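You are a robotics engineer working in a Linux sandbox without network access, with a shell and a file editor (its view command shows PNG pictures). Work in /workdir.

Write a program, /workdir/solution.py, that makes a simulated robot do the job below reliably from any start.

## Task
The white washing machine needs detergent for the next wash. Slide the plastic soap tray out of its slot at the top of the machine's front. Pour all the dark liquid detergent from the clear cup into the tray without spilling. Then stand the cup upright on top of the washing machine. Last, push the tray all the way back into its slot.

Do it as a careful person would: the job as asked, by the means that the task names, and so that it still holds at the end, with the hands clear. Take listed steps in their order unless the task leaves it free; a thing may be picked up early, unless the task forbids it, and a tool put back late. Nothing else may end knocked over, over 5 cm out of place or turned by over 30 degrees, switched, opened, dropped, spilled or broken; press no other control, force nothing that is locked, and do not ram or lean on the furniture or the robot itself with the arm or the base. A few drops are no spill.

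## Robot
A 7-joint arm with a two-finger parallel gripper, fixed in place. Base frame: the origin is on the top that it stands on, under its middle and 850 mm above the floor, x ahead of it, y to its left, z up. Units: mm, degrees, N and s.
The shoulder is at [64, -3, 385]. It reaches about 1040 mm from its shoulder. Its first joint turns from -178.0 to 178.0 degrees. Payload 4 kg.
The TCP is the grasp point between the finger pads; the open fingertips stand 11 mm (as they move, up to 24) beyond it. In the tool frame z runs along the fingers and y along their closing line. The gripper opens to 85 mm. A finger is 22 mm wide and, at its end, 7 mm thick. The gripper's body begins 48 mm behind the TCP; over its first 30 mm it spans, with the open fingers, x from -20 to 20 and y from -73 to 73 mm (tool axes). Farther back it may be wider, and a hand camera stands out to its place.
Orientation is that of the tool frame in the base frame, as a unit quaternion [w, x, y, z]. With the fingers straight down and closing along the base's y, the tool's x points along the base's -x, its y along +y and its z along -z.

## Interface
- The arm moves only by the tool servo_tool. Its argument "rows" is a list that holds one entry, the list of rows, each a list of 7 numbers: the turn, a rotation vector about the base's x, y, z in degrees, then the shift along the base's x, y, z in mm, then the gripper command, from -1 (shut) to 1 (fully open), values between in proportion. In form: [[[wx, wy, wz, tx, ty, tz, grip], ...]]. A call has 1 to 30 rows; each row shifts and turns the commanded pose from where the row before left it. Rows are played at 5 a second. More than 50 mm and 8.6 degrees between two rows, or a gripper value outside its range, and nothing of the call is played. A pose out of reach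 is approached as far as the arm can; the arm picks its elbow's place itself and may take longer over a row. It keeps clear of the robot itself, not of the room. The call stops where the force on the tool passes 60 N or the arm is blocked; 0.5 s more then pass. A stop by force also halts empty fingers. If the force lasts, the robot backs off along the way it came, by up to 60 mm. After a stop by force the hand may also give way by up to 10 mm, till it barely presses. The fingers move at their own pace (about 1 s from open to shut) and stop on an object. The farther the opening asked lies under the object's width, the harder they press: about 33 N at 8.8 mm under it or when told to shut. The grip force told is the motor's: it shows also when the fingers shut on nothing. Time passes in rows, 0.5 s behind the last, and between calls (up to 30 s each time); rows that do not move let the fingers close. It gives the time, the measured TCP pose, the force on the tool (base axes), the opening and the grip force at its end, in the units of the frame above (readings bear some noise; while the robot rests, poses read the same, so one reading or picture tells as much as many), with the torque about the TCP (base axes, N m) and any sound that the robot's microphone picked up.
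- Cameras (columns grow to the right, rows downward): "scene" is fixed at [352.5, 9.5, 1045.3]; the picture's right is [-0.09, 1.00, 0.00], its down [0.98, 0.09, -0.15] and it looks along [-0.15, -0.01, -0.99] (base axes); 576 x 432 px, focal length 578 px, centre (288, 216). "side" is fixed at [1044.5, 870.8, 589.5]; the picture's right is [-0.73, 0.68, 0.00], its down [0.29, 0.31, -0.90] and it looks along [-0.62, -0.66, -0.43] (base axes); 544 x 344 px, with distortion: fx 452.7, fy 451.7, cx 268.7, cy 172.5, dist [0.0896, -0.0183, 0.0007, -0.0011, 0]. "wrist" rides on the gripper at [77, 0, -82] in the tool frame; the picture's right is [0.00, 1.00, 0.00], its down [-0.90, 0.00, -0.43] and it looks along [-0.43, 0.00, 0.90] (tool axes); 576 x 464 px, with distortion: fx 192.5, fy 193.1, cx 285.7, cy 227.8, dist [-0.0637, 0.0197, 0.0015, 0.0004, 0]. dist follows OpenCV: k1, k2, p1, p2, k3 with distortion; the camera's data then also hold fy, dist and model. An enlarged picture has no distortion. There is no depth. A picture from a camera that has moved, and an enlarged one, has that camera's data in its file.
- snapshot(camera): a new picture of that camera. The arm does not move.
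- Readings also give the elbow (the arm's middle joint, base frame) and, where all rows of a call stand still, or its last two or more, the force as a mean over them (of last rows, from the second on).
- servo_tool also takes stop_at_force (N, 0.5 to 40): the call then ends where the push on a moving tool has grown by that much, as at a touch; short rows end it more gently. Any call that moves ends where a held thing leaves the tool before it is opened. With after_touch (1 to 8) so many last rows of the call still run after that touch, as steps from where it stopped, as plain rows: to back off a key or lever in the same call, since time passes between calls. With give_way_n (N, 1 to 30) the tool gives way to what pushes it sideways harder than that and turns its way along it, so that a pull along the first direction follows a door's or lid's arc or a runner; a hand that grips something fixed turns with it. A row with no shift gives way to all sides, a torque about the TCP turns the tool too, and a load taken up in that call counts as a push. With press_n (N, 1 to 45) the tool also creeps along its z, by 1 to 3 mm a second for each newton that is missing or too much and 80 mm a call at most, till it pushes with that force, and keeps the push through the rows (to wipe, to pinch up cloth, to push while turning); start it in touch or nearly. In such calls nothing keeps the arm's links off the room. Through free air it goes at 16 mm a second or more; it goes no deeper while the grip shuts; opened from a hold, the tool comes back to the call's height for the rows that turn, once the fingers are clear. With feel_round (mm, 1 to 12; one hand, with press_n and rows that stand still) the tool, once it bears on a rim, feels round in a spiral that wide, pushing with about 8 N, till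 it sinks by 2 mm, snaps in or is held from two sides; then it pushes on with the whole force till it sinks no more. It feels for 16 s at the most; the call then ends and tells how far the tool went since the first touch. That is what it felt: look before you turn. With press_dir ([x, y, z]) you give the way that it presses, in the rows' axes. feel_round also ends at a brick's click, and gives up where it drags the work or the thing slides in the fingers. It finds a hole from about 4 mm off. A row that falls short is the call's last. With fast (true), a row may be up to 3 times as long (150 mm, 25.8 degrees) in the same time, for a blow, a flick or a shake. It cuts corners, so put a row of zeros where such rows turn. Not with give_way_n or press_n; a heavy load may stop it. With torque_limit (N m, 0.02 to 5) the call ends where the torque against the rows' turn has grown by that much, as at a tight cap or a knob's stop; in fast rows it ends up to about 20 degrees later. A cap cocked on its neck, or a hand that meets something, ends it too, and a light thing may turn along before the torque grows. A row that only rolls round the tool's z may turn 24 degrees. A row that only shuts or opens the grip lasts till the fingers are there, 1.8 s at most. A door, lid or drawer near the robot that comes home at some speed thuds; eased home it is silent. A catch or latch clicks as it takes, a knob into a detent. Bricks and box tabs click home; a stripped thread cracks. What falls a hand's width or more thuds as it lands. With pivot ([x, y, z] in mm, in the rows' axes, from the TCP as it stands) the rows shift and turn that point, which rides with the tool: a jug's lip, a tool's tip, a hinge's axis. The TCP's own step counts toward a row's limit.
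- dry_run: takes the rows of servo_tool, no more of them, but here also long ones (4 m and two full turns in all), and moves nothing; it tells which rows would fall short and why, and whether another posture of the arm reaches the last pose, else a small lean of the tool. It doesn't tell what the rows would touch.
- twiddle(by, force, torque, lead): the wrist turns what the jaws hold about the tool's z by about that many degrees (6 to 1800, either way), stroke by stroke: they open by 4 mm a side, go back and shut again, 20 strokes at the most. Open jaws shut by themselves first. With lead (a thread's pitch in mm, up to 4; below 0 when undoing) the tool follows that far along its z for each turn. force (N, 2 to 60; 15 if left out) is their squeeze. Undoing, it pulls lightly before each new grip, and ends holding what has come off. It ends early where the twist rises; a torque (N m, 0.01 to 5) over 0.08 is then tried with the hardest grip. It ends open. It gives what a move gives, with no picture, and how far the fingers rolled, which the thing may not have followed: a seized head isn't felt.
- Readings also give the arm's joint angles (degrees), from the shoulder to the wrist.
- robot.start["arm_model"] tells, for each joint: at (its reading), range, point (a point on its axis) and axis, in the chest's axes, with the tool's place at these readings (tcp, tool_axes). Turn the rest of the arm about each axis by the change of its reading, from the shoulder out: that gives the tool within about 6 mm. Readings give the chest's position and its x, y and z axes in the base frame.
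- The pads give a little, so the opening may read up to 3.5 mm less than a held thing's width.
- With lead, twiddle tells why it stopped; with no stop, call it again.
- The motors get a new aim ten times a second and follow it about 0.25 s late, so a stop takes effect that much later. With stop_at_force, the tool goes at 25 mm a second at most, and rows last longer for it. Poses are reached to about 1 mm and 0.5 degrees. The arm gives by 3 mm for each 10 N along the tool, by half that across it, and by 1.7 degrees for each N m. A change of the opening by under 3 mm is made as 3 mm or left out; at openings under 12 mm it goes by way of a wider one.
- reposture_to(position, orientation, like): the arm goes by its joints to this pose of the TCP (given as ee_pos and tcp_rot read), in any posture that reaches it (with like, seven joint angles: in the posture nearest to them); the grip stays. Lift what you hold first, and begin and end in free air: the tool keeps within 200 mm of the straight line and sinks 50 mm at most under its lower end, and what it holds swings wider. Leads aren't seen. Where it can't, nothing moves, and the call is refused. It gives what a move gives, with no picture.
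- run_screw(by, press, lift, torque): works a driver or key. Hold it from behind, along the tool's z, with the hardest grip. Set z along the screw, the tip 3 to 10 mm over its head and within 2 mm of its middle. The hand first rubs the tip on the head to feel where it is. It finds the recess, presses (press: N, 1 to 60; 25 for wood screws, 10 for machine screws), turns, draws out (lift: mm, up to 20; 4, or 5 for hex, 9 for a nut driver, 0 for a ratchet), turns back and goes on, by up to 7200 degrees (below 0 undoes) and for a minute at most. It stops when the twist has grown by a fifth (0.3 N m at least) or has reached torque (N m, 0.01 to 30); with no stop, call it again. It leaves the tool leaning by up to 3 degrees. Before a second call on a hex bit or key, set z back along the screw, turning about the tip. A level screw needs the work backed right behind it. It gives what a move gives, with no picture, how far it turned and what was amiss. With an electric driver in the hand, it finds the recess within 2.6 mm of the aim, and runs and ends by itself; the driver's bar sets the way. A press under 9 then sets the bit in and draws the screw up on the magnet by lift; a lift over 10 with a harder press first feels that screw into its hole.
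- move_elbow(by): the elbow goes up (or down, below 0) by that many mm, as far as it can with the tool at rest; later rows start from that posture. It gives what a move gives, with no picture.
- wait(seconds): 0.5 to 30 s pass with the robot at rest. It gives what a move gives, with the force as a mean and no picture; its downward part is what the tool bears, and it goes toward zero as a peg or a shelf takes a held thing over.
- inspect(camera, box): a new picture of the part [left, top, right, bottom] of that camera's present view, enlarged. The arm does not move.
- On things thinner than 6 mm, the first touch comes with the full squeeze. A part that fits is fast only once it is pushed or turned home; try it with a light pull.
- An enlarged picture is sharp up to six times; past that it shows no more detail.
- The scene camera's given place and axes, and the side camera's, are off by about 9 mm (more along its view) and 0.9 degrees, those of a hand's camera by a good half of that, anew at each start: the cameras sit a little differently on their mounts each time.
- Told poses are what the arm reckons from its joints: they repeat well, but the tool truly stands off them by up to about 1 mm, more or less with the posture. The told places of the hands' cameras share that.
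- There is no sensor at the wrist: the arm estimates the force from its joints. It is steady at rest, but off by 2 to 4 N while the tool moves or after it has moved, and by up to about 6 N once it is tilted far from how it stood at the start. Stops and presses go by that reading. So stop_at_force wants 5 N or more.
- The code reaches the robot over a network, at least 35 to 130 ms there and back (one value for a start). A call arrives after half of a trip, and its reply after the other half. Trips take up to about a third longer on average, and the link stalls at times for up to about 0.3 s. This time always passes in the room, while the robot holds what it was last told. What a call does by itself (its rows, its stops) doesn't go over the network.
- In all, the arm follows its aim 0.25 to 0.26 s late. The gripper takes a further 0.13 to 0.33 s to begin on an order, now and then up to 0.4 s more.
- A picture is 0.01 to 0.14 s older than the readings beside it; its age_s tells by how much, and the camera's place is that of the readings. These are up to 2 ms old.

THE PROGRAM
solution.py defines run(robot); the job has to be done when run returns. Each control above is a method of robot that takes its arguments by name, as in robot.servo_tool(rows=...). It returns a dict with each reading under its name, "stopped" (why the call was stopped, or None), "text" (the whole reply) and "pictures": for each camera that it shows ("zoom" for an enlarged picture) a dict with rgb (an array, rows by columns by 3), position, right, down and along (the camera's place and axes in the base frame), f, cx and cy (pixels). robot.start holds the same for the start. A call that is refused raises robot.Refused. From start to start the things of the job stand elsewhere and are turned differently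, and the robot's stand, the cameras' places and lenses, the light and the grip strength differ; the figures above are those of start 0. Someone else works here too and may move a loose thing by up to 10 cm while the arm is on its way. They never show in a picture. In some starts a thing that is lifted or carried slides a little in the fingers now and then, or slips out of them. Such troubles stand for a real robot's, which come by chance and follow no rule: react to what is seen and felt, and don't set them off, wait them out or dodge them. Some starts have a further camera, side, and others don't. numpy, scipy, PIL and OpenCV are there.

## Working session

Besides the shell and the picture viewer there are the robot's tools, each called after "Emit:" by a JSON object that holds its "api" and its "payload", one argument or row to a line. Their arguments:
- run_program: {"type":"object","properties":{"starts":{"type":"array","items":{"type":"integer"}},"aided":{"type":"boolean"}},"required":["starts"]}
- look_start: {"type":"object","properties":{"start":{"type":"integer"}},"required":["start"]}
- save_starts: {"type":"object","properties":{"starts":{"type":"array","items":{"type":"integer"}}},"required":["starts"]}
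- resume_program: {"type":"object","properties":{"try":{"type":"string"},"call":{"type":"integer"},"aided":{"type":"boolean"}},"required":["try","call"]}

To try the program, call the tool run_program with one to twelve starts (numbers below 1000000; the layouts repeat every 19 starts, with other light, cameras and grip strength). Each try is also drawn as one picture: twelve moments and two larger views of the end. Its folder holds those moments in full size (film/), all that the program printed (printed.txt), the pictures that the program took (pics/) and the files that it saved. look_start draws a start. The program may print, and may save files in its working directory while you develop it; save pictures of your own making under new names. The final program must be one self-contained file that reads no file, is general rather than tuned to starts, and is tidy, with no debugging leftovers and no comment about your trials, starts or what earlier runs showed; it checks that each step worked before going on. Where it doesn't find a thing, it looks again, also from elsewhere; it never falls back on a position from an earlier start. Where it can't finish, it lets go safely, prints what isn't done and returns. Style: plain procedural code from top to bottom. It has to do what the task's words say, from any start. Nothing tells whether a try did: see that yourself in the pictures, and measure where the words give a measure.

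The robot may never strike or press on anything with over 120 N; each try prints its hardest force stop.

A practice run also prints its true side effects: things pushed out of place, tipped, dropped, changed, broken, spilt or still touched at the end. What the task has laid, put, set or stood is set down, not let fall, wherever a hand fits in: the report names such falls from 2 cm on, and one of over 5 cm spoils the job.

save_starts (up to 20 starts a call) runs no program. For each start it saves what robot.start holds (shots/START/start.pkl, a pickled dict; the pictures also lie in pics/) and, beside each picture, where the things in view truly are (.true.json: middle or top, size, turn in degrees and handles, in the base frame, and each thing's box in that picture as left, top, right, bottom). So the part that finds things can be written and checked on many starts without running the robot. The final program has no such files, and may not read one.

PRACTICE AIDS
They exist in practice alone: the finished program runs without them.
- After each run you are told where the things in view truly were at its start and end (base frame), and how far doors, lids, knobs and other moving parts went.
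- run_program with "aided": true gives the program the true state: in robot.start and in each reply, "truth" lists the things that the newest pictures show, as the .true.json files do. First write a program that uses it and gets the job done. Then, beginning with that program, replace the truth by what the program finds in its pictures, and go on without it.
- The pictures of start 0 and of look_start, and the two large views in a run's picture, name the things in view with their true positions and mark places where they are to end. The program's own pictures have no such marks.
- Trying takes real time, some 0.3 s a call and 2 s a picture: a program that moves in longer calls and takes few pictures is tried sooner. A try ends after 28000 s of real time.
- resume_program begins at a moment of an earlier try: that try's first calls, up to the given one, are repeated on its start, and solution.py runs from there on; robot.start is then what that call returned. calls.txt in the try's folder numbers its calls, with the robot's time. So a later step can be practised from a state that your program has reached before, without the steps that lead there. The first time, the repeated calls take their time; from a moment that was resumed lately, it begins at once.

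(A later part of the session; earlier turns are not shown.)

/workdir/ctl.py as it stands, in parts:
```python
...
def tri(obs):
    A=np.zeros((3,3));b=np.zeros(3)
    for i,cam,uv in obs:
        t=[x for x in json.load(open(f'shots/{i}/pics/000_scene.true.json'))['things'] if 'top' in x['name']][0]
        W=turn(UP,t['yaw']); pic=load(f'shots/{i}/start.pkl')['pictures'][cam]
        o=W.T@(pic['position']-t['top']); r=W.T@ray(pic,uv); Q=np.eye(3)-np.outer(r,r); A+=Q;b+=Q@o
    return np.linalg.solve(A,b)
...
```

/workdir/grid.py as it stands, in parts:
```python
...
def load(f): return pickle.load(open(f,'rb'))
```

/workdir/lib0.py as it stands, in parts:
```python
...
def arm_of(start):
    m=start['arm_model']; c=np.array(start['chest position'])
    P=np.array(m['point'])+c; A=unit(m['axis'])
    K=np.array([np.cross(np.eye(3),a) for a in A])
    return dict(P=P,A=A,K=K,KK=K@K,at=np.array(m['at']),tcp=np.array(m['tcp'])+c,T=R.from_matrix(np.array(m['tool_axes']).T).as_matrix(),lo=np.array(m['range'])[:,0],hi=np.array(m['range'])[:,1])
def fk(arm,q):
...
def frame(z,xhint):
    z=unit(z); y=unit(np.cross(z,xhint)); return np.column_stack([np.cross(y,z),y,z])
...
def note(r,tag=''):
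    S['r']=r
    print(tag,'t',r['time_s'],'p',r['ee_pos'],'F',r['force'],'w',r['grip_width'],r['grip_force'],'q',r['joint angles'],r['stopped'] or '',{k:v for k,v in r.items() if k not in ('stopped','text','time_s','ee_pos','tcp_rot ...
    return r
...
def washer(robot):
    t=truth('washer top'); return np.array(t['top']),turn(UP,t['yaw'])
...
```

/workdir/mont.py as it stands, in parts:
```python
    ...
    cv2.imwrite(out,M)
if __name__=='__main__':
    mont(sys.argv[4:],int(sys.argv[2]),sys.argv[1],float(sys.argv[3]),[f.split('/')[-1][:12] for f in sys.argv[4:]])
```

View /workdir/v/a.png

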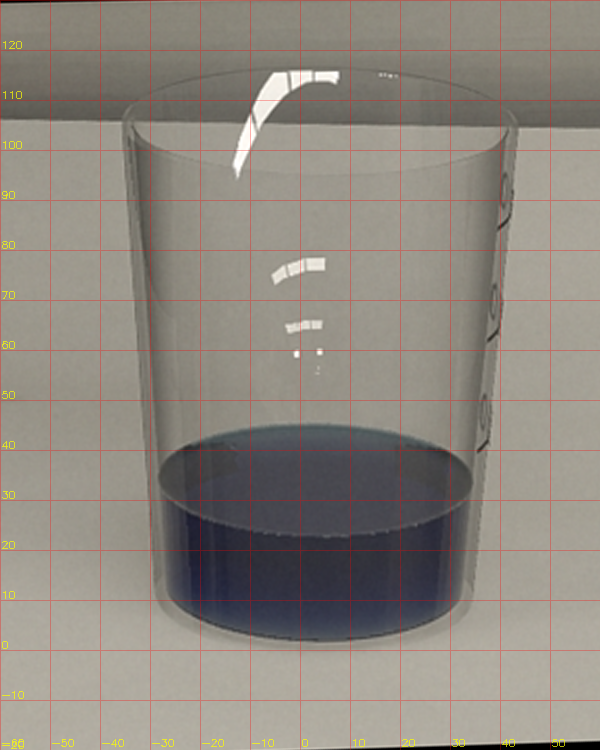

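```bash
mkdir -p /workdir/src; cd /workdir/src; cat > a_head.py <<'E'
"""Open the washer's soap tray, pour the cup of detergent into it, stand the cup on the washer, shut the tray.

Units are mm, degrees and N. The washer's frame has its origin in the middle of the white top, x to the right
as seen from the front, y to the back and z up. A pose is a position and a rotation matrix in the base frame,
and a path is an array of positions with an array of rotations.
"""
import cv2
import numpy as np
from scipy import ndimage
from scipy.optimize import least_squares
from scipy.spatial.transform import Rotation

EAST, NORTH, UP = np.eye(3)

# The washer and its tray (washer's frame, tray shut).
TOP_X, TOP_Y = 300.0, 275.0
FACE_Y = -281.0
PANEL_X, PANEL_TOP, PANEL_BACK = (-295.0, -85.0), -24.0, -261.0
HANDLE_X, HANDLE_Y, HANDLE_Z = (-250.0, -130.0), -307.0, (-110.0, -86.0)
TRAY_X, TRAY_TOP, TRAY_FLOOR = (-277.0, -101.0), -42.0, -110.0
MAIN_COMPARTMENT_X = -232.0
TRAVEL = 200.0
FIRST_PULL = 75.0

# The cup.
CUP_HEIGHT, CUP_FOOT, CUP_RIM, CUP_WALL = 95.0, 31.5, 39.0, 1.8
POUR_TILT = 122.0

# The hand.
FULL_OPENING = 85.2
HAND_BODY = [(0, 0, -72, 30), (0, 0, -115, 40), (0, 0, -155, 40), (0, 0, -200, 40), (0, 0, -250, 43),
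             (-38, 0, -92, 24), (-38, 0, -116, 24), (80, 0, -98, 24), (58, 30, -150, 28), (58, -30, -150, 28)]

# Boxes to keep out of: lowest corner, highest corner, rounding.
ROOM = [(-TOP_X, FACE_Y, -900, TOP_X, 300, 0, 0),       # washer
        (-30, -305, -98, 20, FACE_Y, -48, 0),           # its dial
        (-950, -300, -900, -318, 300, 0, 0),            # dryer
        (-660, -330, -105, -590, -300, -40, 0),         # its dial
        (-950, -400, -900, TOP_X, FACE_Y, -180, 0),     # the doors of both
        (-2000, 300, -900, 2000, 900, 2000, 0),         # wall
        (-2000, 150, 400, 250, 300, 2000, 0),           # towel rail
        (315, -400, -900, 2000, 300, 70, 0),            # counter
        (420, -400, 0, 2000, 300, 350, 0)]              # what stands on it
THINGS_ON_TOP = (-TOP_X, -TOP_Y, 0, TOP_X, TOP_Y, CUP_HEIGHT + 5, 0)
STAND = [(-105, -135, 0, 125, 215, 100, 0),             # plate (base frame)
         (-60, 170, 100, -60, 170, 1300, 35),           # mast
         (60, 0, 100, 60, 0, 385, 60)]                  # the arm's own column


# ---------------------------------------------------------------- geometry

def unit(v):
    v = np.asarray(v, float)
    return v / np.linalg.norm(v, axis=-1, keepdims=True)


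def turn(axis, degrees):
    return Rotation.from_rotvec(np.radians(degrees)[..., None] * unit(axis)).as_matrix()


def tool_axes(along, camera_side):
    """The tool's rotation with its fingers along `along` and its camera towards `camera_side`."""
    z = unit(along)
    y = unit(np.cross(z, camera_side))
    return np.column_stack([np.cross(y, z), y, z])


def heading(azimuth, pitch):
    """The unit vector that points at `azimuth` from the x axis and `pitch` below the level."""
    azimuth, pitch = np.radians([azimuth, pitch])
    return np.array([np.cos(azimuth) * np.cos(pitch), np.sin(azimuth) * np.cos(pitch), -np.sin(pitch)])


def azimuth_of(v):
    return np.degrees(np.arctan2(v[..., 1], v[..., 0]))


def wrapped(degrees):
    return (degrees + 180) % 360 - 180


def to_base(washer, points):
    return washer["origin"] + np.asarray(points, float) @ washer["axes"].T


def to_washer(washer, points):
    return (np.asarray(points, float) - washer["origin"]) @ washer["axes"]


def washer_at(x, y, yaw):
    return {"origin": np.array([x, y, 0.0]), "axes": turn(UP, yaw), "yaw": yaw}


def polyline(corners, rotation, steps):
    """The path through `corners` at a fixed rotation, with `steps` steps to each leg."""
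    legs = [np.linspace(a, b, steps + 1)[1:] for a, b in zip(corners, corners[1:])]
    positions = np.vstack([corners[0], *legs])
    return positions, np.tile(rotation, (len(positions), 1, 1))


def cup_radius(height):
    return CUP_FOOT + (CUP_RIM - CUP_FOOT) * height / CUP_HEIGHT


def fingertip_reach(opening):
    return 24 - 13 * (opening / FULL_OPENING) ** 2.6

E
cat > b_plan.py <<'E'

# ---------------------------------------------------------------- arm model and planning

def arm_model(start):
    model, chest = start["arm_model"], np.array(start["chest position"])
    axes = unit(model["axis"])
    points = np.array(model["point"] + [model["tcp"]]) + chest
    return {"foot": points[0], "links": np.diff(points, axis=0), "axes": axes,
            "skew": np.array([np.cross(np.eye(3), axis) for axis in axes]), "at": np.array(model["at"]),
            "tool": Rotation.from_matrix(np.array(model["tool_axes"]).T).as_matrix(),
            "range": np.array(model["range"])}


def forward(arm, joints):
    """For rows of joint angles: the joints' points with the TCP last, the joints' axes, the tool's rotation."""
    angles = np.radians(joints - arm["at"])[..., None, None]
    rotation = np.tile(np.eye(3), (len(joints), 1, 1))
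    points, axes = [np.tile(arm["foot"], (len(joints), 1))], []
    for j, skew in enumerate(arm["skew"]):
        axes.append(rotation @ arm["axes"][j])
        rotation = rotation @ (np.eye(3) + np.sin(angles[:, j]) * skew + (1 - np.cos(angles[:, j])) * (skew @ skew))
        points.append(points[-1] + rotation @ arm["links"][j])
    return np.stack(points, 1), np.stack(axes, 1), rotation @ arm["tool"]


def inverse(arm, joints, positions, rotations, rounds):
    """Least joint motion to the poses, as the arm's own servo takes it. Gives the joints and the miss in mm."""
    lever = 300.0
    for _ in range(rounds):
        points, axes, tool = forward(arm, joints)
        twist = Rotation.from_matrix(rotations @ tool.transpose(0, 2, 1)).as_rotvec()
        error = np.hstack([(positions - points[:, 7]) / lever, twist])
        jacobian = np.concatenate([np.cross(axes, points[:, 7:] - points[:, :7]) / lever, axes], 2)
        damped = jacobian.transpose(0, 2, 1) @ jacobian + 1e-3 * np.eye(6)
        step = np.degrees((jacobian @ np.linalg.solve(damped, error[..., None]))[..., 0])
        joints = joints + step * 30 / np.maximum(30, np.abs(step).max(1, keepdims=True))
    return joints, np.linalg.norm(error, axis=1) * lever


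def hand_spheres(opening, fingers=True):
    """Spheres (x, y, z, radius) in the tool's frame that cover the hand."""
    half, tip = opening / 2, fingertip_reach(opening)
    side = [(half + 16, tip - 56, 21), (44 + 0.13 * opening, -64 - 0.2 * opening, 21)]
    if fingers:
        side += [(half + 4, tip - 9, 12), (half + 6, tip - 28, 13)]
    return np.array(HAND_BODY + [(0, sign * y, z, r) for y, z, r in side for sign in (1, -1)], float)


def cup_spheres(held):
    """Spheres in the tool's frame that cover the cup, for its foot and axes in that frame."""
    around = turn(UP, np.arange(0, 360, 45.0))[:, :, 0]
    rings = [around * (cup_radius(z) - 6) + z * UP for z in (6, CUP_HEIGHT / 2, CUP_HEIGHT - 6)]
    centres = held["foot"] + np.vstack(rings) @ held["axes"].T
    return np.column_stack([centres, np.full(len(centres), 8.0)])


def tray_boxes(out):
    return [(PANEL_X[0], FACE_Y - out, -116, PANEL_X[1], PANEL_BACK - out, PANEL_TOP, 0),
            (TRAY_X[0], PANEL_BACK - out, -116, TRAY_X[1], 0, TRAY_TOP, 0),
            (HANDLE_X[0], HANDLE_Y - out, HANDLE_Z[0], HANDLE_X[1], FACE_Y - out, HANDLE_Z[1], 0)]


def box_gap(centres, radii, boxes):
    gap = np.full(len(centres), np.inf)
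    x, y, z = np.ascontiguousarray(centres.transpose(2, 0, 1), np.float32)
    for x0, y0, z0, x1, y1, z1, rounding in boxes:
        squared = (x - x.clip(x0, x1)) ** 2 + (y - y.clip(y0, y1)) ** 2 + (z - z.clip(z0, z1)) ** 2
        gap = np.minimum(gap, (np.sqrt(squared) - radii).min(1) - rounding)
    return gap


def clearance(job, joints, spheres, boxes):
    """For rows of joint angles: the least gap from the arm and the hand's spheres to the room and `boxes`."""
    points, _, tool = forward(job["arm"], joints)
    shoulder, elbow, wrist = points[:, 1:2], points[:, 3:4], points[:, 5:6]
    share = np.linspace(0, 1, 6)[1:, None]
    hand = points[:, 7:] + spheres[:, :3] @ tool.transpose(0, 2, 1)
    centres = np.concatenate([shoulder + share * (elbow - shoulder), elbow + share * (wrist - elbow), hand], 1)
    radii = np.concatenate([[60, 55, 55, 60, 68, 58, 52, 48, 50, 55], spheres[:, 3]])
    return np.min([box_gap(to_washer(job["washer"], centres), radii, ROOM + boxes),
                   box_gap(centres, radii, STAND[:2]),
                   box_gap(centres[:, 5:], radii[5:], STAND[2:])], 0)


def rate(job, joints, positions, rotations, spheres, boxes):
    """Play paths on the model from the given joints. Gives the joints at their ends and a cost for each,
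    which grows near obstacles, joint limits and singular postures and is infinite where a path can't be done."""
    arm, count, length = job["arm"], *positions.shape[:2]
    track = np.repeat(joints[:, None], length + 1, 1)
    alive = np.arange(count)
    for k in range(length):
        if len(alive):
            before = track[alive, k]
            after, miss = inverse(arm, before, positions[alive, k], rotations[alive, k], 3)
            track[alive, k + 1] = after
            inside = (after > arm["range"][:, 0] + 5) & (after < arm["range"][:, 1] - 5)
            alive = alive[(miss < 2) & inside.all(1) & (np.abs(after - before).max(1) < 25)]
    cost = np.full(count, np.inf)
    if len(alive):
        used = track[alive, 1:]
        gap = clearance(job, used.reshape(-1, 7), spheres, boxes).reshape(len(alive), length).min(1)
        free = np.minimum(used - arm["range"][:, 0], arm["range"][:, 1] - used).min((1, 2))
        stretch = used[:, :, 3].min(1)
        jump = np.abs(np.diff(track[alive], axis=1)).max((1, 2))
        cost[alive] = np.where(gap > 4, 0, np.inf) + (
            4 * (1 - gap / 30).clip(0) ** 2 + 4 * (1 - free / 22).clip(0) ** 2
            + 4 * (1 - stretch / 45).clip(0) ** 2 + 2 * (jump / 12 - 1).clip(0) ** 2)
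    return track[:, -1], cost


def stacked(paths):
    return np.array([path[0] for path in paths]), np.array([path[1] for path in paths])


def postures(job, paths, costs, spheres, boxes):
    """Ways to do any of the paths, cheapest first: (cost, the path's index, first joints, last joints)."""
    arm, now = job["arm"], joints_now(job)
    positions, rotations = stacked(paths)
    seeds = np.array([[-0.5 * swing, 55, -swing, 80, roll, bend, 0] for swing in (-60, -30, 0, 30, 60)
                      for roll, bend in ((70, 60), (-70, 60), (70, -60), (-70, -60))], float)
    index = np.repeat(np.arange(len(paths)), len(seeds))
    first = np.tile(seeds, (len(paths), 1))
    first[:, 0] += azimuth_of(positions[index, 0] - 300 * rotations[index, 0, :, 2] - arm["foot"])
    first = wrapped(inverse(arm, first, positions[index, 0], rotations[index, 0], 25)[0])
    last, cost = rate(job, first, positions[index], rotations[index], spheres, boxes)
    cost += np.array(costs)[index] + np.abs(first - now).sum(1) / 500 + np.abs(first[:, 2]) / 120
    return [(cost[i], index[i], first[i], last[i]) for i in np.argsort(cost) if np.isfinite(cost[i])]


def route(job, goal, spheres, boxes):
    """Joint waypoints from here to `goal`, straight or by one detour, that keep clear. None if there are none."""
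    arm, here = job["arm"], joints_now(job)
    share = np.linspace(0, 1, 17)[:, None]
    end_gaps = clearance(job, np.array([here, goal]), spheres, boxes)
    random = np.random.default_rng(0)
    for spread, count in ((0, 1), (15, 200), (35, 400), (60, 800)):
        vias = (here + goal) / 2 + spread * (random.normal(size=(count, 7)) - 0.7 * np.eye(7)[1])
        vias = vias.clip(arm["range"][:, 0] + 8, arm["range"][:, 1] - 8)[:, None]
        tracks = np.concatenate([here + share * (vias - here), vias + share[1:] * (goal - vias)], 1)
        gaps = clearance(job, tracks.reshape(-1, 7), spheres, boxes).reshape(count, -1)
        from_ends = [np.abs(tracks - end).max(2) for end in (here, goal)]
        wanted = np.min([gap - 3 + 0.5 * far for gap, far in zip(end_gaps, from_ends)], 0).clip(None, 35)
        length = np.linalg.norm(vias[:, 0] - here, axis=1) + np.linalg.norm(vias[:, 0] - goal, axis=1)
        clear = np.flatnonzero((gaps >= wanted).all(1))
        if len(clear):
            corners = [here, vias[clear[length[clear].argmin()], 0], goal] if spread else [here, goal]
            return [a + (b - a) * part for a, b in zip(corners, corners[1:])
                    for part in np.linspace(0, 1, 2 + int(np.abs(b - a).max() / 60))[1:]]
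    return None


# ---------------------------------------------------------------- moving

def joints_now(job):
    return np.array(job["reading"]["joint angles"])


def pose_now(job):
    w, x, y, z = job["reading"]["tcp_rot"]
    return np.array(job["reading"]["ee_pos"]), Rotation.from_quat([x, y, z, w]).as_matrix()


def play(job, rows, **options):
    """Play rows of (turn, shift) with the present grip. Tells whether they all ran."""
    grip = 2 * job["opening"] / FULL_OPENING - 1
    rows = [[float(value) for value in row] + [float(grip)] for row in rows]
    for begin in range(0, len(rows), 30):
        job["reading"] = job["robot"].servo_tool(rows=[rows[begin:begin + 30]], **options)
        if job["reading"]["stopped"]:
            return False
    return True


def follow(job, positions, rotations, step=25.0, swing=5.0, **options):
    """Lead the tool through the poses by at most `step` mm and `swing` degrees a row."""
    position, rotation = pose_now(job)
    rows = []
    for next_position, next_rotation in zip(positions, rotations):
        shift = next_position - position
        twist = np.degrees(Rotation.from_matrix(next_rotation @ rotation.T).as_rotvec())
        parts = max(1, int(np.ceil(max(np.linalg.norm(shift) / step, np.linalg.norm(twist) / swing))))
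        rows += [np.concatenate([twist, shift]) / parts] * parts
        position, rotation = next_position, next_rotation
    return play(job, rows, **options)


def move(job, position, rotation, **options):
    return follow(job, [position], [rotation], **options)


def shift(job, by, **options):
    position, rotation = pose_now(job)
    return move(job, position + by, rotation, **options)


def set_opening(job, opening):
    job["opening"] = opening
    play(job, [np.zeros(6)] * 3)
    return job["reading"]["grip_width"]


def go_to_best(job, ways, paths):
    """Bring the empty hand through free air to the start of the best path that it can get to. Gives that path."""
    boxes = [THINGS_ON_TOP] + tray_boxes(job["tray_out"])
    for _, index, goal, _ in ways[:12]:
        waypoints = route(job, goal, hand_spheres(job["opening"]), boxes)
        if waypoints is None:
            continue
        points, _, tools = forward(job["arm"], np.array(waypoints))
        try:
            for joints, position, tool in zip(waypoints, points[:, 7], tools):
                x, y, z, w = Rotation.from_matrix(tool).as_quat().tolist()
                job["reading"] = job["robot"].reposture_to(position=position.tolist(), orientation=[w, x, y, z],
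                                                           like=joints.tolist())
                if job["reading"]["stopped"]:
                    raise RuntimeError("the arm met something on its way")
        except job["robot"].Refused:
            continue
        return paths[index]
    raise RuntimeError("the arm has no clear way to where it must work")

E

```

```text
(no output)
```

```bash
cd /workdir/src; cat > d_job.py <<'E'

# ---------------------------------------------------------------- the tray

def leaning_tool(job, inward, sideways):
    """Fingers down and the camera away from the washer, leant towards its front and along it."""
    return job["washer"]["axes"] @ turn(EAST, inward) @ turn(NORTH, sideways) @ tool_axes(-UP, -NORTH)


def go_over_tray(job):
    """Bring the wrist camera over the tray, with the white top behind the open fingers."""
    paths, costs = [], []
    for sideways in (0, -12, 12):
        tool = leaning_tool(job, 0, sideways)
        spot = to_base(job["washer"], (np.mean(HANDLE_X), -225 - job["tray_out"] / 2, -40)) - 215 * tool[:, 2]
        paths.append(polyline([spot], tool, 1))
        costs.append(abs(sideways) / 12)
    go_to_best(job, postures(job, paths, costs, hand_spheres(FULL_OPENING), [THINGS_ON_TOP]), paths)
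    set_opening(job, FULL_OPENING)


def pull_handle(job):
    """Pinch the handle from above and below, and draw the tray out far enough to reach in behind its front."""
    washer, out = job["washer"], job["tray_out"]
    paths, costs = [], []
    for slant in (-55, -45, -35, -20, 20, 35, 45, 55):
        for pitch in (3, 10, 17):
            along = heading(90 - slant, pitch)
            closing = unit(np.cross(EAST, along))
            tool = tool_axes(along, np.sign(slant) * np.cross(closing, along) * -1)
            depth = fingertip_reach(28) * along[1] + 11 * abs(tool[1, 0])
            y = FACE_Y - 3 - depth
            z = np.mean(HANDLE_Z) + closing[1] / closing[2] * ((FACE_Y - 3 + HANDLE_Y) / 2 - y)
            grip = np.array([np.mean(HANDLE_X) - 28 * np.sign(slant), y - out, z])
            pulled = grip - (FIRST_PULL - out) * NORTH
            corners = to_base(washer, [grip - 70 * along, grip, pulled, pulled - 55 * along])
            paths.append(polyline(corners, washer["axes"] @ tool, 3))
            costs.append(np.degrees(abs(np.arctan(closing[1] / closing[2]))) / 10)
    set_opening(job, 58)
    corners, tools = go_to_best(job, postures(job, paths, costs, hand_spheres(58, False), [THINGS_ON_TOP]), paths)
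    ready, grip, pulled, _ = corners[::3]
    tool = tools[0]
    move(job, ready, tool)
    move(job, grip, tool, step=5, stop_at_force=12)
    if 15 < set_opening(job, 0) < 42:
        shift(job, pulled - grip, step=5)
    set_opening(job, 58)
    shift(job, -55 * tool[:, 2])


def draw_tray_out(job):
    """Reach into the main compartment with shut fingers and slide the tray to the end of its runners."""
    washer, out = job["washer"], job["tray_out"]
    paths, costs = [], []
    for inward in (15, 25):
        for sideways in (0, -15, 15, -30, 30):
            tool = leaning_tool(job, inward, sideways)
            tip = np.array([MAIN_COMPARTMENT_X, PANEL_BACK - out + 24 + 0.6 * inward, TRAY_TOP - 14])
            inside = to_base(washer, tip) - fingertip_reach(0) * tool[:, 2]
            drawn = inside - (TRAVEL - out + 10) * washer["axes"][:, 1]
            paths.append(polyline([inside - 90 * tool[:, 2], inside, drawn, drawn - 90 * tool[:, 2]], tool, 4))
            costs.append(abs(sideways) / 40 + inward / 40)
    set_opening(job, 0)
    corners, tools = go_to_best(job, postures(job, paths, costs, hand_spheres(0, False), [THINGS_ON_TOP]), paths)
    ready, inside, drawn, _ = corners[::4]
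    tool, outward = tools[0], -washer["axes"][:, 1]
    move(job, ready, tool)
    if move(job, inside, tool, step=5, stop_at_force=10):
        if move(job, drawn - 35 * outward, tool, step=5, stop_at_force=25):
            move(job, drawn + 12 * outward, tool, step=2.5, stop_at_force=10)
        shift(job, -12 * outward, step=5)
    shift(job, -90 * tool[:, 2])


def push_tray_home(job):
    """Push on the tray's front with shut fingers until it is home."""
    washer, out = job["washer"], job["tray_out"]
    inward_way = washer["axes"][:, 1]
    paths, costs = [], []
    for inward in (28, 38, 50):
        for sideways in (0, -15, 15, -30, 30, -45, 45):
            tool = leaning_tool(job, inward, sideways)
            home = to_base(washer, (np.mean(PANEL_X), FACE_Y, -50)) - tool @ [-11, 0, fingertip_reach(0)]
            before = home - (out + 25) * inward_way
            paths.append(polyline([before + 70 * UP, before, home, home - 40 * inward_way + 70 * UP], tool, 5))
            costs.append(abs(sideways) / 40 + abs(inward - 38) / 30)
    set_opening(job, 0)
    corners, tools = go_to_best(job, postures(job, paths, costs, hand_spheres(0, False), [THINGS_ON_TOP]), paths)
    ready, before, home, _ = corners[::5]
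    tool = tools[0]
    move(job, ready, tool)
    if move(job, before, tool, step=5, stop_at_force=10):
        move(job, home - 15 * inward_way, tool, step=5, stop_at_force=30)
        move(job, home + 25 * inward_way, tool, step=2, stop_at_force=25)
    shift(job, -40 * inward_way, step=10)
    shift(job, 70 * UP)


def open_tray(job):
    for _ in range(6):
        if job["tray_out"] > TRAVEL - 12:
            return
        if job["tray_out"] < FIRST_PULL - 15:
            pull_handle(job)
        else:
            draw_tray_out(job)
        measure_tray(job)
    raise RuntimeError("the tray does not come out")


def shut_tray(job):
    for _ in range(3):
        push_tray_home(job)
        measure_tray(job)
        if job["tray_out"] < 3:
            return
    raise RuntimeError("the tray does not go home")


# ---------------------------------------------------------------- the cup

def upright_tool(held, azimuth):
    """The tool's rotation that holds the cup upright, with the fingers pointing to `azimuth`."""
    level = held["axes"].T
    return turn(UP, azimuth - azimuth_of(level[:, 2])) @ level


def carry_path(job, start, start_azimuth, end, end_azimuth, held):
    """Round the arm's foot from one TCP position to another, with the cup upright and high above the top."""
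    foot = job["arm"]["foot"] * [1, 1, 0]
    bearings = azimuth_of(np.array([start, end]) - foot)
    sweep = wrapped(bearings[1] - bearings[0])
    swing = sweep + wrapped(end_azimuth - bearings[1]) - wrapped(start_azimuth - bearings[0])
    share = np.linspace(0, 1, 21)
    radii = np.interp(share, [0, 1], [np.linalg.norm((p - foot)[:2]) for p in (start, end)])
    tools = turn(UP, swing * share) @ upright_tool(held, start_azimuth)
    high = foot + radii[:, None] * turn(UP, bearings[0] + sweep * share)[:, :, 0]
    high[:, 2] = CARRY_HEIGHT - (tools[0] @ held["foot"])[2]
    rise, sink = np.linspace(start, high[0], 3)[1:-1], np.linspace(high[-1], end, 4)[1:]
    return np.vstack([rise, high, sink]), np.concatenate([tools[:1], tools, tools[[-1] * 3]])


def pour_path(job, held, azimuth, side, swing, floor):
    """Tip the cup to `side` of the fingers' way with its lip over the main compartment and nothing under `floor`.
    The whole turns by `swing` about the vertical meanwhile. Gives the path and the lip's height as it pours."""
    tilts = np.linspace(0, POUR_TILT, 17)
    upright, way = upright_tool(held, azimuth), heading(azimuth + side, 0)
    spins = turn(UP, swing * tilts / POUR_TILT)
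    tools = spins @ turn(np.cross(UP, way), tilts) @ upright
    lips = tools @ (held["foot"] + upright.T @ (CUP_HEIGHT * UP + CUP_RIM * way))
    spheres = np.vstack([hand_spheres(72)[len(HAND_BODY):], cup_spheres(held)])
    lowest = (tools[:, 2] @ spheres[:, :3].T - spheres[:, 3]).min(1)
    target = to_base(job["washer"], (MAIN_COMPARTMENT_X, (PANEL_BACK - job["tray_out"] - TOP_Y) / 2, 0))
    positions = target - lips - 8 * (spins @ way)
    positions[:, 2] = floor - lowest
    return (positions, tools), (positions + lips)[(tilts > 60) & (tilts < 105), 2].mean()


def plan_pour(job, joints, held):
    """The cheapest way from a posture with the cup in hand to the tray: (cost, carrying path, pouring path)."""
    points, _, tools = forward(job["arm"], joints[None])
    start, start_azimuth = points[0, 7], azimuth_of(tools[0, :, 2])
    spheres = np.vstack([hand_spheres(72), cup_spheres(held)])
    boxes = tray_boxes(job["tray_out"]) + job["clutter"]
    tray = to_base(job["washer"], (MAIN_COMPARTMENT_X, -370, 0))
    azimuths = azimuth_of(tray - job["arm"]["foot"]) + np.arange(-125, 126, 25)
    above = tray + (CARRY_HEIGHT - (upright_tool(held, 0) @ held["foot"])[2]) * UP
    carries = [carry_path(job, start, start_azimuth, above, azimuth, held) for azimuth in azimuths]
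    arrived, carry_costs = rate(job, np.tile(joints, (len(carries), 1)), *stacked(carries), spheres, boxes)
    options = []
    for i in np.flatnonzero(np.isfinite(carry_costs)):
        for side in (-80, -55, -30, 0, 30, 55, 80):
            for swing in (-40, 0, 40):
                for floor in (-22, -2, 18):
                    (positions, tools), lip = pour_path(job, held, azimuths[i], side, swing, floor)
                    lead = np.linspace(above, [*positions[0, :2], above[2]], 3)[1:]
                    lead = np.vstack([lead, np.linspace(lead[-1], positions[0], 3)[1:-1]])
                    path = np.vstack([lead, positions]), np.concatenate([tools[[0] * len(lead)], tools])
                    options.append((i, path, carry_costs[i] + lip / 15 + abs(swing) / 80 + (side / 80) ** 2))
    if not options:
        return np.inf, None, None
    which, paths, costs = zip(*options)
    costs = rate(job, arrived[list(which)], *stacked(paths), spheres, boxes)[1] + costs
    best = costs.argmin()
    return costs[best], carries[which[best]], paths[best]


def grasp_pose(cup, azimuth, pitch):
    """The TCP and the tool's rotation for a grasp round the cup's waist that keeps its rim off the palm."""
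    tool = tool_axes(heading(azimuth, pitch), UP)
    return cup + np.interp(pitch, [20, 30, 42], [58, 66, 72]) * UP - 5 * tool[:, 2], tool


def held_as_grasped(cup, position, tool):
    return {"foot": tool.T @ (cup - position), "axes": tool.T}


def go_before_cup(job, cup):
    """Choose a grasp from which the cup can also be poured, and go before the cup. Gives its azimuth and pitch."""
    bearing = azimuth_of(cup - job["arm"]["foot"])
    grasps = [(bearing + off, pitch) for off in range(-120, 121, 15) for pitch in (20, 30, 42)]
    paths, costs = [], []
    for azimuth, pitch in grasps:
        position, tool = grasp_pose(cup, azimuth, pitch)
        near = position - STAND_OFF * tool[:, 2]
        paths.append(polyline([near * [1, 1, 0] + 185 * UP, near, position, position + CARRY_HEIGHT * UP], tool, 3))
        costs.append(pitch / 12 + abs(azimuth - bearing) / 200)
    boxes = tray_boxes(job["tray_out"]) + job["clutter"]
    ways, tried = [], []
    for cost, index, first, last in postures(job, paths, costs, hand_spheres(FULL_OPENING), boxes):
        if len(ways) == 4 or len(tried) == 30:
            break
        if all(np.abs(first - other).max() > 25 for other in tried):
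            tried.append(first)
            cost += plan_pour(job, last, held_as_grasped(cup, *grasp_pose(cup, *grasps[index])))[0]
            if np.isfinite(cost):
                ways.append((cost, index, first, last))
    set_opening(job, FULL_OPENING)
    return go_to_best(job, sorted(ways, key=lambda way: way[0]), grasps)


def take_cup(job):
    """Find the cup, close in on it while watching it, grip it and lift it. Gives its pose in the tool's frame."""
    for _ in range(6):
        cup = find_cup(job)
        azimuth, pitch = go_before_cup(job, cup)
        for short in (STAND_OFF, 55, 0):
            seen = cup_from_wrist(job, cup)
            if seen is None or np.linalg.norm(seen - cup) > (35 if short else 6):
                break
            cup = seen
            position, tool = grasp_pose(cup, azimuth, pitch)
            if not move(job, position - short * tool[:, 2], tool, step=20 if short == STAND_OFF else 5,
                        **({} if short == STAND_OFF else {"stop_at_force": 8})):
                break
        else:
            seen = cup_from_wrist(job, cup)
            if seen is not None and np.linalg.norm(seen - cup) < 6 and 62 < set_opening(job, 0) < 82:
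                held = held_as_grasped(seen, *pose_now(job))
                shift(job, 25 * UP, step=5)
                if job["reading"]["grip_width"] > 55:
                    return held
        back_off(job)
    raise RuntimeError("the cup could not be taken")


def back_off(job):
    """Open the hand and take it back and up, clear of the cup."""
    set_opening(job, FULL_OPENING)
    position, tool = pose_now(job)
    back = position - np.clip((130 - position[2]) / -tool[2, 2], 0, 70) * tool[:, 2]
    follow(job, [back, [*back[:2], max(back[2], 185)]], [tool, tool], step=12)


def pour(job, held):
    cost, carry, tip = plan_pour(job, joints_now(job), held)
    print("pour cost", cost)
    if not np.isfinite(cost):
        raise RuntimeError("the arm can't bring the cup over the tray")
    follow(job, *carry, step=20)
    follow(job, tip[0][:10], tip[1][:10], step=15, swing=4)
    DEBUG(job, "pour")
    for k in range(10, 20, 2):
        follow(job, tip[0][k:k + 2], tip[1][k:k + 2], step=10, swing=1.3)
        DEBUG(job, "pour")
    job["reading"] = job["robot"].wait(seconds=3)
    DEBUG(job, "pour")
    follow(job, tip[0][::-1], tip[1][::-1], step=15, swing=4)


def stand_cup(job, held):
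    """Carry the cup to a free place near the middle of the top, lower it until it stands, and let go."""
    start, tool = pose_now(job)
    boxes = tray_boxes(job["tray_out"]) + job["clutter"]
    carries, landings, costs = [], [], []
    for x in range(-210, 211, 60):
        for y in range(-180, 181, 60):
            place = to_base(job["washer"], (x, y, 0))
            room = box_gap(np.array([[[x, y, 20]]]), np.array([CUP_RIM]), job["clutter"])[0]
            for off in (0, -30, 30, -60, 60, -90, 90) if room > 40 else ():
                azimuth = azimuth_of(place - job["arm"]["foot"]) + off
                end_tool = upright_tool(held, azimuth)
                end = place - end_tool @ held["foot"]
                back = end - 70 * end_tool[:, 2]
                carries.append(carry_path(job, start, azimuth_of(tool[:, 2]), end + 30 * UP, azimuth, held))
                landings.append(polyline([end + 30 * UP, end, back, [*back[:2], 185]], end_tool, 3))
                costs.append(np.hypot(x, y) / 150 + abs(off) / 200 + max(0, 130 - room) / 40)
    joints = np.tile(joints_now(job), (len(carries), 1))
    joints, carry_costs = rate(job, joints, *stacked(carries), np.vstack([hand_spheres(72), cup_spheres(held)]), boxes)
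    costs = rate(job, joints, *stacked(landings), hand_spheres(FULL_OPENING), boxes)[1] + carry_costs + costs
    best = costs.argmin()
    print("place cost", costs[best])
    if not np.isfinite(costs[best]):
        raise RuntimeError("the arm reaches no free place for the cup")
    follow(job, *carries[best], step=20)
    DEBUG(job, "place")
    shift(job, -45 * UP, step=1.5, stop_at_force=6)
    DEBUG(job, "place")
    back_off(job)
    DEBUG(job, "place")


def run(robot):
    job = {"robot": robot, "reading": robot.start, "arm": arm_model(robot.start), "opening": FULL_OPENING,
           "tray_out": 0.0, "clutter": []}
    locate_washer(job)
    open_tray(job)
    held = take_cup(job)
    pour(job, held)
    stand_cup(job, held)
    shut_tray(job)
E
sed -i 's/^POUR_TILT = 122.0/POUR_TILT = 122.0\nCARRY_HEIGHT = 70.0\nSTAND_OFF = 110.0/; s/(-110.0, -86.0)/(-108.0, -84.0)/' a_head.py
cat > c_truth.py <<'E'

def thing(r, name):
    return [t for t in r["truth"] if name in t["name"]]

def locate_washer(job):
    t = thing(job["robot"].start, "washer top")[0]
    job["washer"] = washer_at(t["top"][0], t["top"][1], t["yaw"])
    job["cup0"] = thing(job["robot"].start, "cup")[0]
    measure_tray(job)

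def measure_tray(job):
    go_over_tray(job)
    r = job["robot"].snapshot(camera="wrist"); KEEP(job, r, "tray")
    job["tray_out"] = thing(r, "soap")[0]["now"]
    if "once" not in job:
        job["once"] = 1
        KEEP(job, job["robot"].inspect(camera="wrist", box=[150, 220, 426, 442]), "fingers")
    print("tray out", job["tray_out"])

def find_cup(job):
    r = job["robot"].snapshot(camera="scene"); KEEP(job, r, "scene")
    t = (thing(r, "cup") or [job["cup0"]])[0]
    return np.array(t["centre"]) * [1, 1, 0]

def cup_from_wrist(job, cup):
    r = job["robot"].snapshot(camera="wrist"); KEEP(job, r, "cup")
    t = thing(r, "cup")
    return np.array(t[0]["centre"]) * [1, 1, 0] if t else None
E
cat > z_debug.py <<'E'

import pickle as _pk, time as _time, builtins as _b
_N = [0]
def KEEP(job, r, tag):
    _N[0] += 1
    pic = list(r["pictures"].values())[0]
    _pk.dump(dict(pic=pic, truth=r.get("truth"), r={k: v for k, v in job["reading"].items() if k not in ("pictures", "truth")},
                  washer=job.get("washer")), open(f"k{_N[0]:03d}_{tag}.pkl", "wb"))
def DEBUG(job, tag):
    r = job["robot"].snapshot(camera="wrist"); KEEP(job, r, tag)
    print(tag, [{k: v for k, v in t.items() if k != "box"} for t in r.get("truth", []) if "cup" in t["name"]])
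    if SIDE and tag == "pour" and "side" in job["robot"].start["pictures"]:
        pic = job["robot"].start["pictures"]["side"]
        d = to_base(job["washer"], (-220, -370, 10)) - pic["position"]; z = d @ pic["along"]
        u, v, h = pic["cx"] + pic["f"] * (d @ pic["right"]) / z, pic["cy"] + pic["f"] * (d @ pic["down"]) / z, 200 * pic["f"] / z
        job["robot"].inspect(camera="side", box=[int(max(0, u - h)), int(max(0, v - h * .63)), int(min(544, u + h)), int(min(344, v + h * .63))])
SIDE = True
class _Log:
    def __init__(s, robot): s.r = robot; s.start = robot.start; s.Refused = robot.Refused; s.t = _time.process_time()
    def __getattr__(s, name):
        def call(**kw):
            cpu = _time.process_time() - s.t
            try: r = getattr(s.r, name)(**kw)
            except s.Refused as e:
                print("REFUSED", name, e); s.t = _time.process_time(); raise
            s.t = _time.process_time()
            if "ee_pos" in r:
                import sys
                f = sys._getframe(1); names = []
                while f and len(names) < 6:
                    if f.f_code.co_name not in ("play", "follow", "move", "shift", "call"): names.append(f.f_code.co_name)
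                    f = f.f_back
                extra = {k: v for k, v in r.items() if k not in ('stopped','text','time_s','ee_pos','tcp_rot','force','ft_torque','grip_width','grip_force','joint angles','elbow',"joints allow a turn about the tool's z of",'chest position','chest axes','truth','pictures','mean force') and not k.startswith("stopped in")}
                dev = " dev %.0f" % np.abs(np.array(kw["like"]) - r["joint angles"]).max() if "like" in kw else ""
                print(f"{r['time_s']:6.1f} {names[1]}/{names[0]} {name[:5]} p{r['ee_pos']} F{r['force']} w{r['grip_width']}/{r['grip_force']} q{[round(x) for x in r['joint angles']]}{dev}", (r["stopped"] or "")[:70], extra or "", f"cpu {cpu:.1f}" if cpu > 1 else "")
            return r
        return call
_run = run
def run(robot):
    _run(_Log(robot))
E
cat a_head.py b_plan.py c_truth.py d_job.py z_debug.py > ../solution.py; cd ..
cat > fake.py <<'E'
# kinematic stand-in for the robot, for checking the planner without the simulator
import sys, json, pickle, time, numpy as np
src=''.join(open('src/'+f).read() for f in ['a_head.py','b_plan.py','d_job.py'])
exec(src)
class Fake:
    class Refused(Exception): pass
    def __init__(s,start): s.start=start; s.arm=arm_model(start); s.q=np.array(start['joint angles']); s.g=85.2; s.Q=[]
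    def read(s):
        P,_,T=forward(s.arm,s.q[None]); x,y,z,w=Rotation.from_matrix(T[0]).as_quat()
        return {'ee_pos':P[0,7],'tcp_rot':[w,x,y,z],'joint angles':s.q,'stopped':None,'grip_width':s.g,'force':[0,0,0]}
    def servo_tool(s,rows,**kw):
        P,_,T=forward(s.arm,s.q[None]); p,T=P[0,7],T[0]
        for r in rows[0]:
            p=p+r[3:6]; T=Rotation.from_rotvec(np.radians(r[:3])).as_matrix()@T
            s.q=inverse(s.arm,s.q[None],p[None],T[None],3)[0][0]; s.Q.append(s.q)
            s.g=max((r[6]+1)*42.6, 28 if p[2]<-70 else 72 if p[2]>0 and abs(T[2,1])<.05 and T[2,0]>.5 else 0)
        return s.read()
    def reposture_to(s,position,orientation,like): s.q=np.array(like); return s.read()
    def wait(s,seconds): return s.read()
def DEBUG(*a): pass
_post=postures
def postures(job,paths,costs,*a):
    w=_post(job,paths,costs,*a); f=sys._getframe(1).f_code.co_name
    if f!='go_over_tray' or not w: print(' ',f[:9],len(w),'%.1f #%d'%w[0][:2] if w else None,end=';')
    return w
def trial(i,cup=None):
    st=pickle.load(open(f'shots/{i}/start.pkl','rb')); T=json.load(open(f'shots/{i}/pics/000_scene.true.json'))['things']
    t=[x for x in T if 'top' in x['name']][0]; c=np.array([x for x in T if 'cup' in x['name']][0]['centre'])*[1,1,0.]
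    rb=Fake(st); job={"robot": rb, "reading": st, "arm": arm_model(st), "opening": FULL_OPENING,"tray_out": 0.0, "clutter": []}
    job['washer']=washer_at(*t['top'][:2],t['yaw'])
    if cup is not None: c=to_base(job['washer'],[*cup,0])
    print(i,'robot',to_washer(job['washer'],[0,0,0])[:2].round(),'cup',to_washer(job['washer'],c)[:2].round(),end=' ')
    t0=time.time()
    try:
        if cup is None:
            go_over_tray(job); pull_handle(job); job['tray_out']=75; go_over_tray(job); draw_tray_out(job)
        job['tray_out']=200; go_over_tray(job)
        az,pitch=go_before_cup(job,c); p,T=grasp_pose(c,az,pitch); print(' grasp',round(az-azimuth_of(c-job['arm']['foot'])),pitch,end=' ')
        move(job,p-STAND_OFF*T[:,2],T); move(job,p,T); held=held_as_grasped(c,p,T); shift(job,25*UP)
        cost,carry,tip=plan_pour(job,joints_now(job),held); print('pour %.1f'%cost,end=' ')
        follow(job,*carry); follow(job,*tip); follow(job,tip[0][::-1],tip[1][::-1])
        stand_cup(job,held)
        if cup is None: push_tray_home(job)
    except (RuntimeError,TypeError) as e: print('FAIL',e)
    print('   %.0fs'%(time.time()-t0))
if __name__=='__main__':
    for i in map(int,sys.argv[1:]): trial(i)
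E
python3 fake.py 0 1 2 5 7 11 12 18
```

```text
0 robot [ 180. -105.] cup [-260.  161.]   pull_hand 66 2.9 #4;  draw_tray 74 2.3 #5;  go_before 203 2.6 #15; grasp -45 20 pour 0.5 place cost 0.6677777777777778
  push_tray 148 2.1 #9;   2s
1 robot [-670. -105.] cup [  -8. -147.]   pull_hand 110 2.7 #19;  draw_tray 54 2.3 #5;  go_before 388 2.5 #33; grasp 30 20 pour 0.6 place cost 0.36777777777777776
  push_tray 130 1.9 #8;   2s
2 robot [-720. -156.] cup [  11. -170.]   pull_hand 130 2.3 #16;  draw_tray 52 2.3 #5;  go_before 448 2.4 #30; grasp 30 20 pour 0.2 place cost 0.2177777777777778
  push_tray 141 1.7 #8;   2s
5 robot [-720.  -55.] cup [-197. -223.]   pull_hand 39 5.2 #20;  draw_tray 36 2.5 #5;  go_before 280 2.7 #33; grasp 45 20 pour 1.1 place cost 0.2818554363825416
  push_tray 33 4.8 #3;   2s
7 robot [-720. -155.] cup [-128.  -67.]   pull_hand 105 2.7 #19;  draw_tray 51 2.3 #5;  go_before 259 2.6 #33; grasp 45 20 pour 0.5 place cost 0.21785517846161
  push_tray 128 2.2 #8;   2s
11 robot [ 180. -105.] cup [-149.   -9.]   pull_hand 1 6.5 #1;FAIL the arm has no clear way to where it must work
   0s
12 robot [-720. -105.] cup [-222.  132.]   pull_hand 106 2.7 #19;  draw_tray 51 2.3 #5;  go_before 235 2.6 #33; grasp 45 20 pour 0.2 place cost 0.2177777777777778
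  push_tray 129 2.9 #10;   2s
18 robot [-720. -105.] cup [ 175. -138.]   pull_hand 76 3.2 #19;  draw_tray 36 2.3 #5;  go_before 321 2.2 #24; grasp 15 20 pour 0.3 place cost 0.2514077153921325
  push_tray 81 3.2 #10;   2s
```

Emit:
{"api": "run_program", "payload": {
  "starts": [7],
  "aided": true
}}

```text
start 7: the program ran to its end; ended at 212 s after 99 calls; force stops 0; side effects: none; picture: runs/007_start7/film.png
truly, at the start (base frame, mm): apron washer soap drawer middle [534.0, -43.0, -80.0], slid to 0.0 (shut 0.0, open 200.0); blending cup middle [592.0, 88.0, 48.0], turned 87.0 degrees; apron washer top top [720.0, 155.0, 0.0], turned 0.0 degrees; apron washer program dial middle [715.0, -135.0, -73.0], turned to -0.0 degrees (shut 0.0, open 315.0); apron dryer start button middle [355.0, -146.0, -89.0], slid to -0.0 (shut 0.0, open 2.0)
truly, at the end (base frame, mm): apron washer soap drawer middle [534.0, -43.0, -80.0], slid to 0.0 (shut 0.0, open 200.0); blending cup middle [754.0, 155.0, 48.0], turned 40.0 degrees; apron washer top top [720.0, 155.0, 0.0], turned 0.0 degrees; apron washer program dial middle [715.0, -135.0, -73.0], turned to -0.0 degrees (shut 0.0, open 315.0); apron dryer start button middle [355.0, -146.0, -89.0], slid to -0.0 (shut 0.0, open 2.0); apron dryer power button middle [250.0, -146.0, -89.0], slid to -0.0 (shut 0.0, open 2.0); apron washer power button middle [870.0, -127.0, -89.0], slid to -0.0 (shut 0.0, open 2.0)
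truly, parts that move: apron washer soap drawer slides from 0 (shut) to 200 (open) mm: 0 at the start, 0 to 200 on the way, 0 at the end; apron washer program dial turns from 0 (shut) to 315 (open) degrees: -0 at the start, -0 to -0 on the way, -0 at the end; apron dryer start button slides from 0 (shut) to 2 (open) mm: -0 at the start, -0 to -0 on the way, -0 at the end; apron dryer power button slides from 0 (shut) to 2 (open) mm: -0 at the start, -0 to -0 on the way, -0 at the end; apron washer power button slides from 0 (shut) to 2 (open) mm: -0 at the start, -0 to -0 on the way, -0 at the end; apron washer door turns from 0 (shut) to 130 (open) degrees: 0 at the start, 0 to 0 on the way, 0 at the end; apron dryer program dial turns from 0 (shut) to 315 (open) degrees: -0 at the start, -0 to -0 on the way, -0 at the end; apron washer start button slides from 0 (shut) to 2 (open) mm: -0 at the start, -0 to -0 on the way, -0 at the end
ask  
place [{'name': 'blending cup', 'centre': [755.0, 154.0, 48.0], 'size': [80.0, 78.0, 95.0], 'yaw': 40.0, 'tilt': 1, 'foot_top_z': [0.0, 96.0]}]
 165.4 back_off/set_opening servo p[746.6, 153.6, 59.6] F[-1.8, 3.8, 1.3] w85.2/0.1 q[-4, 81, -23, 102, 4, -69, 24]   
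 169.0 stand_cup/back_off servo p[682.2, 138.9, 185.2] F[-1.8, 4.3, -1.3] w85.2/0.0 q[-8, 64, -27, 123, -2, -73, 25]   
place [{'name': 'blending cup', 'centre': [754.0, 155.0, 48.0], 'size': [80.0, 78.0, 95.0], 'yaw': 40.0, 'tilt': 0, 'foot_top_z': [0.0, 95.0]}]
 171.6 push_tray_home/set_opening servo p[682.2, 138.6, 185.2] F[-1.9, 4.1, -1.4] w0.0/16.1 q[-8, 64, -27, 123, -2, -73, 25]   
 174.2 push_tray_home/go_to_best repos p[799.6, -114.2, 168.6] F[-2.8, 3.3, 0.1] w0.0/16.1 q[-22, 60, -22, 98, -16, -39, 19] dev 2   
 176.7 push_tray_home/go_to_best repos p[823.8, -356.7, 247.1] F[-3.6, 3.2, -0.2] w0.0/16.3 q[-34, 57, -14, 73, -29, -5, 11] dev 1   
 179.7 push_tray_home/go_to_best repos p[696.4, -396.8, 81.6] F[-1.0, 1.7, 0.7] w0.0/16.0 q[-45, 69, -8, 58, -31, 38, -8] dev 1   
 182.7 push_tray_home/go_to_best repos p[523.7, -374.1, 31.2] F[2.2, 1.4, -1.2] w0.0/15.8 q[-56, 82, -1, 42, -33, 82, -27] dev 1   
 183.5 shut_tray/push_tray_home servo p[524.1, -374.1, 31.9] F[1.4, 1.7, -1.6] w0.0/16.4 q[-56, 82, -1, 42, -33, 82, -27]   
 187.1 shut_tray/push_tray_home servo p[523.8, -373.2, -39.2] F[-1.0, 1.6, 1.2] w0.0/16.0 q[-56, 91, -1, 35, -33, 80, -26]   
 193.7 shut_tray/push_tray_home servo p[523.8, -223.4, -38.5] F[-0.9, -0.8, -0.6] w0.0/15.4 q[-50, 78, -7, 74, -38, 53, -17]   
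 196.7 shut_tray/push_tray_home servo p[523.7, -163.4, -38.7] F[0.6, -1.8, -1.5] w0.0/16.1 q[-48, 76, -10, 84, -42, 44, -14]   
 201.3 shut_tray/push_tray_home servo p[523.1, -146.1, -37.8] F[-5.3, -23.7, 0.9] w0.0/15.8 q[-48, 75, -12, 88, -44, 39, -13]  {'heard': 'click'} 
 202.7 shut_tray/push_tray_home servo p[523.4, -163.1, -38.6] F[-0.6, 2.4, -1.0] w0.0/16.4 q[-48, 77, -10, 83, -41, 46, -15]   
 203.9 shut_tray/push_tray_home servo p[523.4, -163.2, 31.4] F[-1.1, 2.0, -2.1] w0.0/15.5 q[-48, 68, -9, 88, -41, 48, -18]   
 206.2 go_over_tray/go_to_best repos p[431.3, -263.7, 113.4] F[-0.6, 0.7, -1.2] w0.0/16.8 q[-39, 47, 3, 97, -15, 44, -35] dev 1   
 209.0 go_over_tray/go_to_best repos p[530.3, -169.6, 174.5] F[-1.4, -0.2, -0.7] w0.0/16.2 q[-25, 41, -8, 93, 7, 46, -76] dev 2   
 211.4 go_over_tray/set_opening servo p[530.1, -169.7, 174.9] F[-0.2, 0.3, -1.1] w85.2/0.1 q[-25, 41, -7, 93, 7, 46, -76]   
tray out 0.0
```

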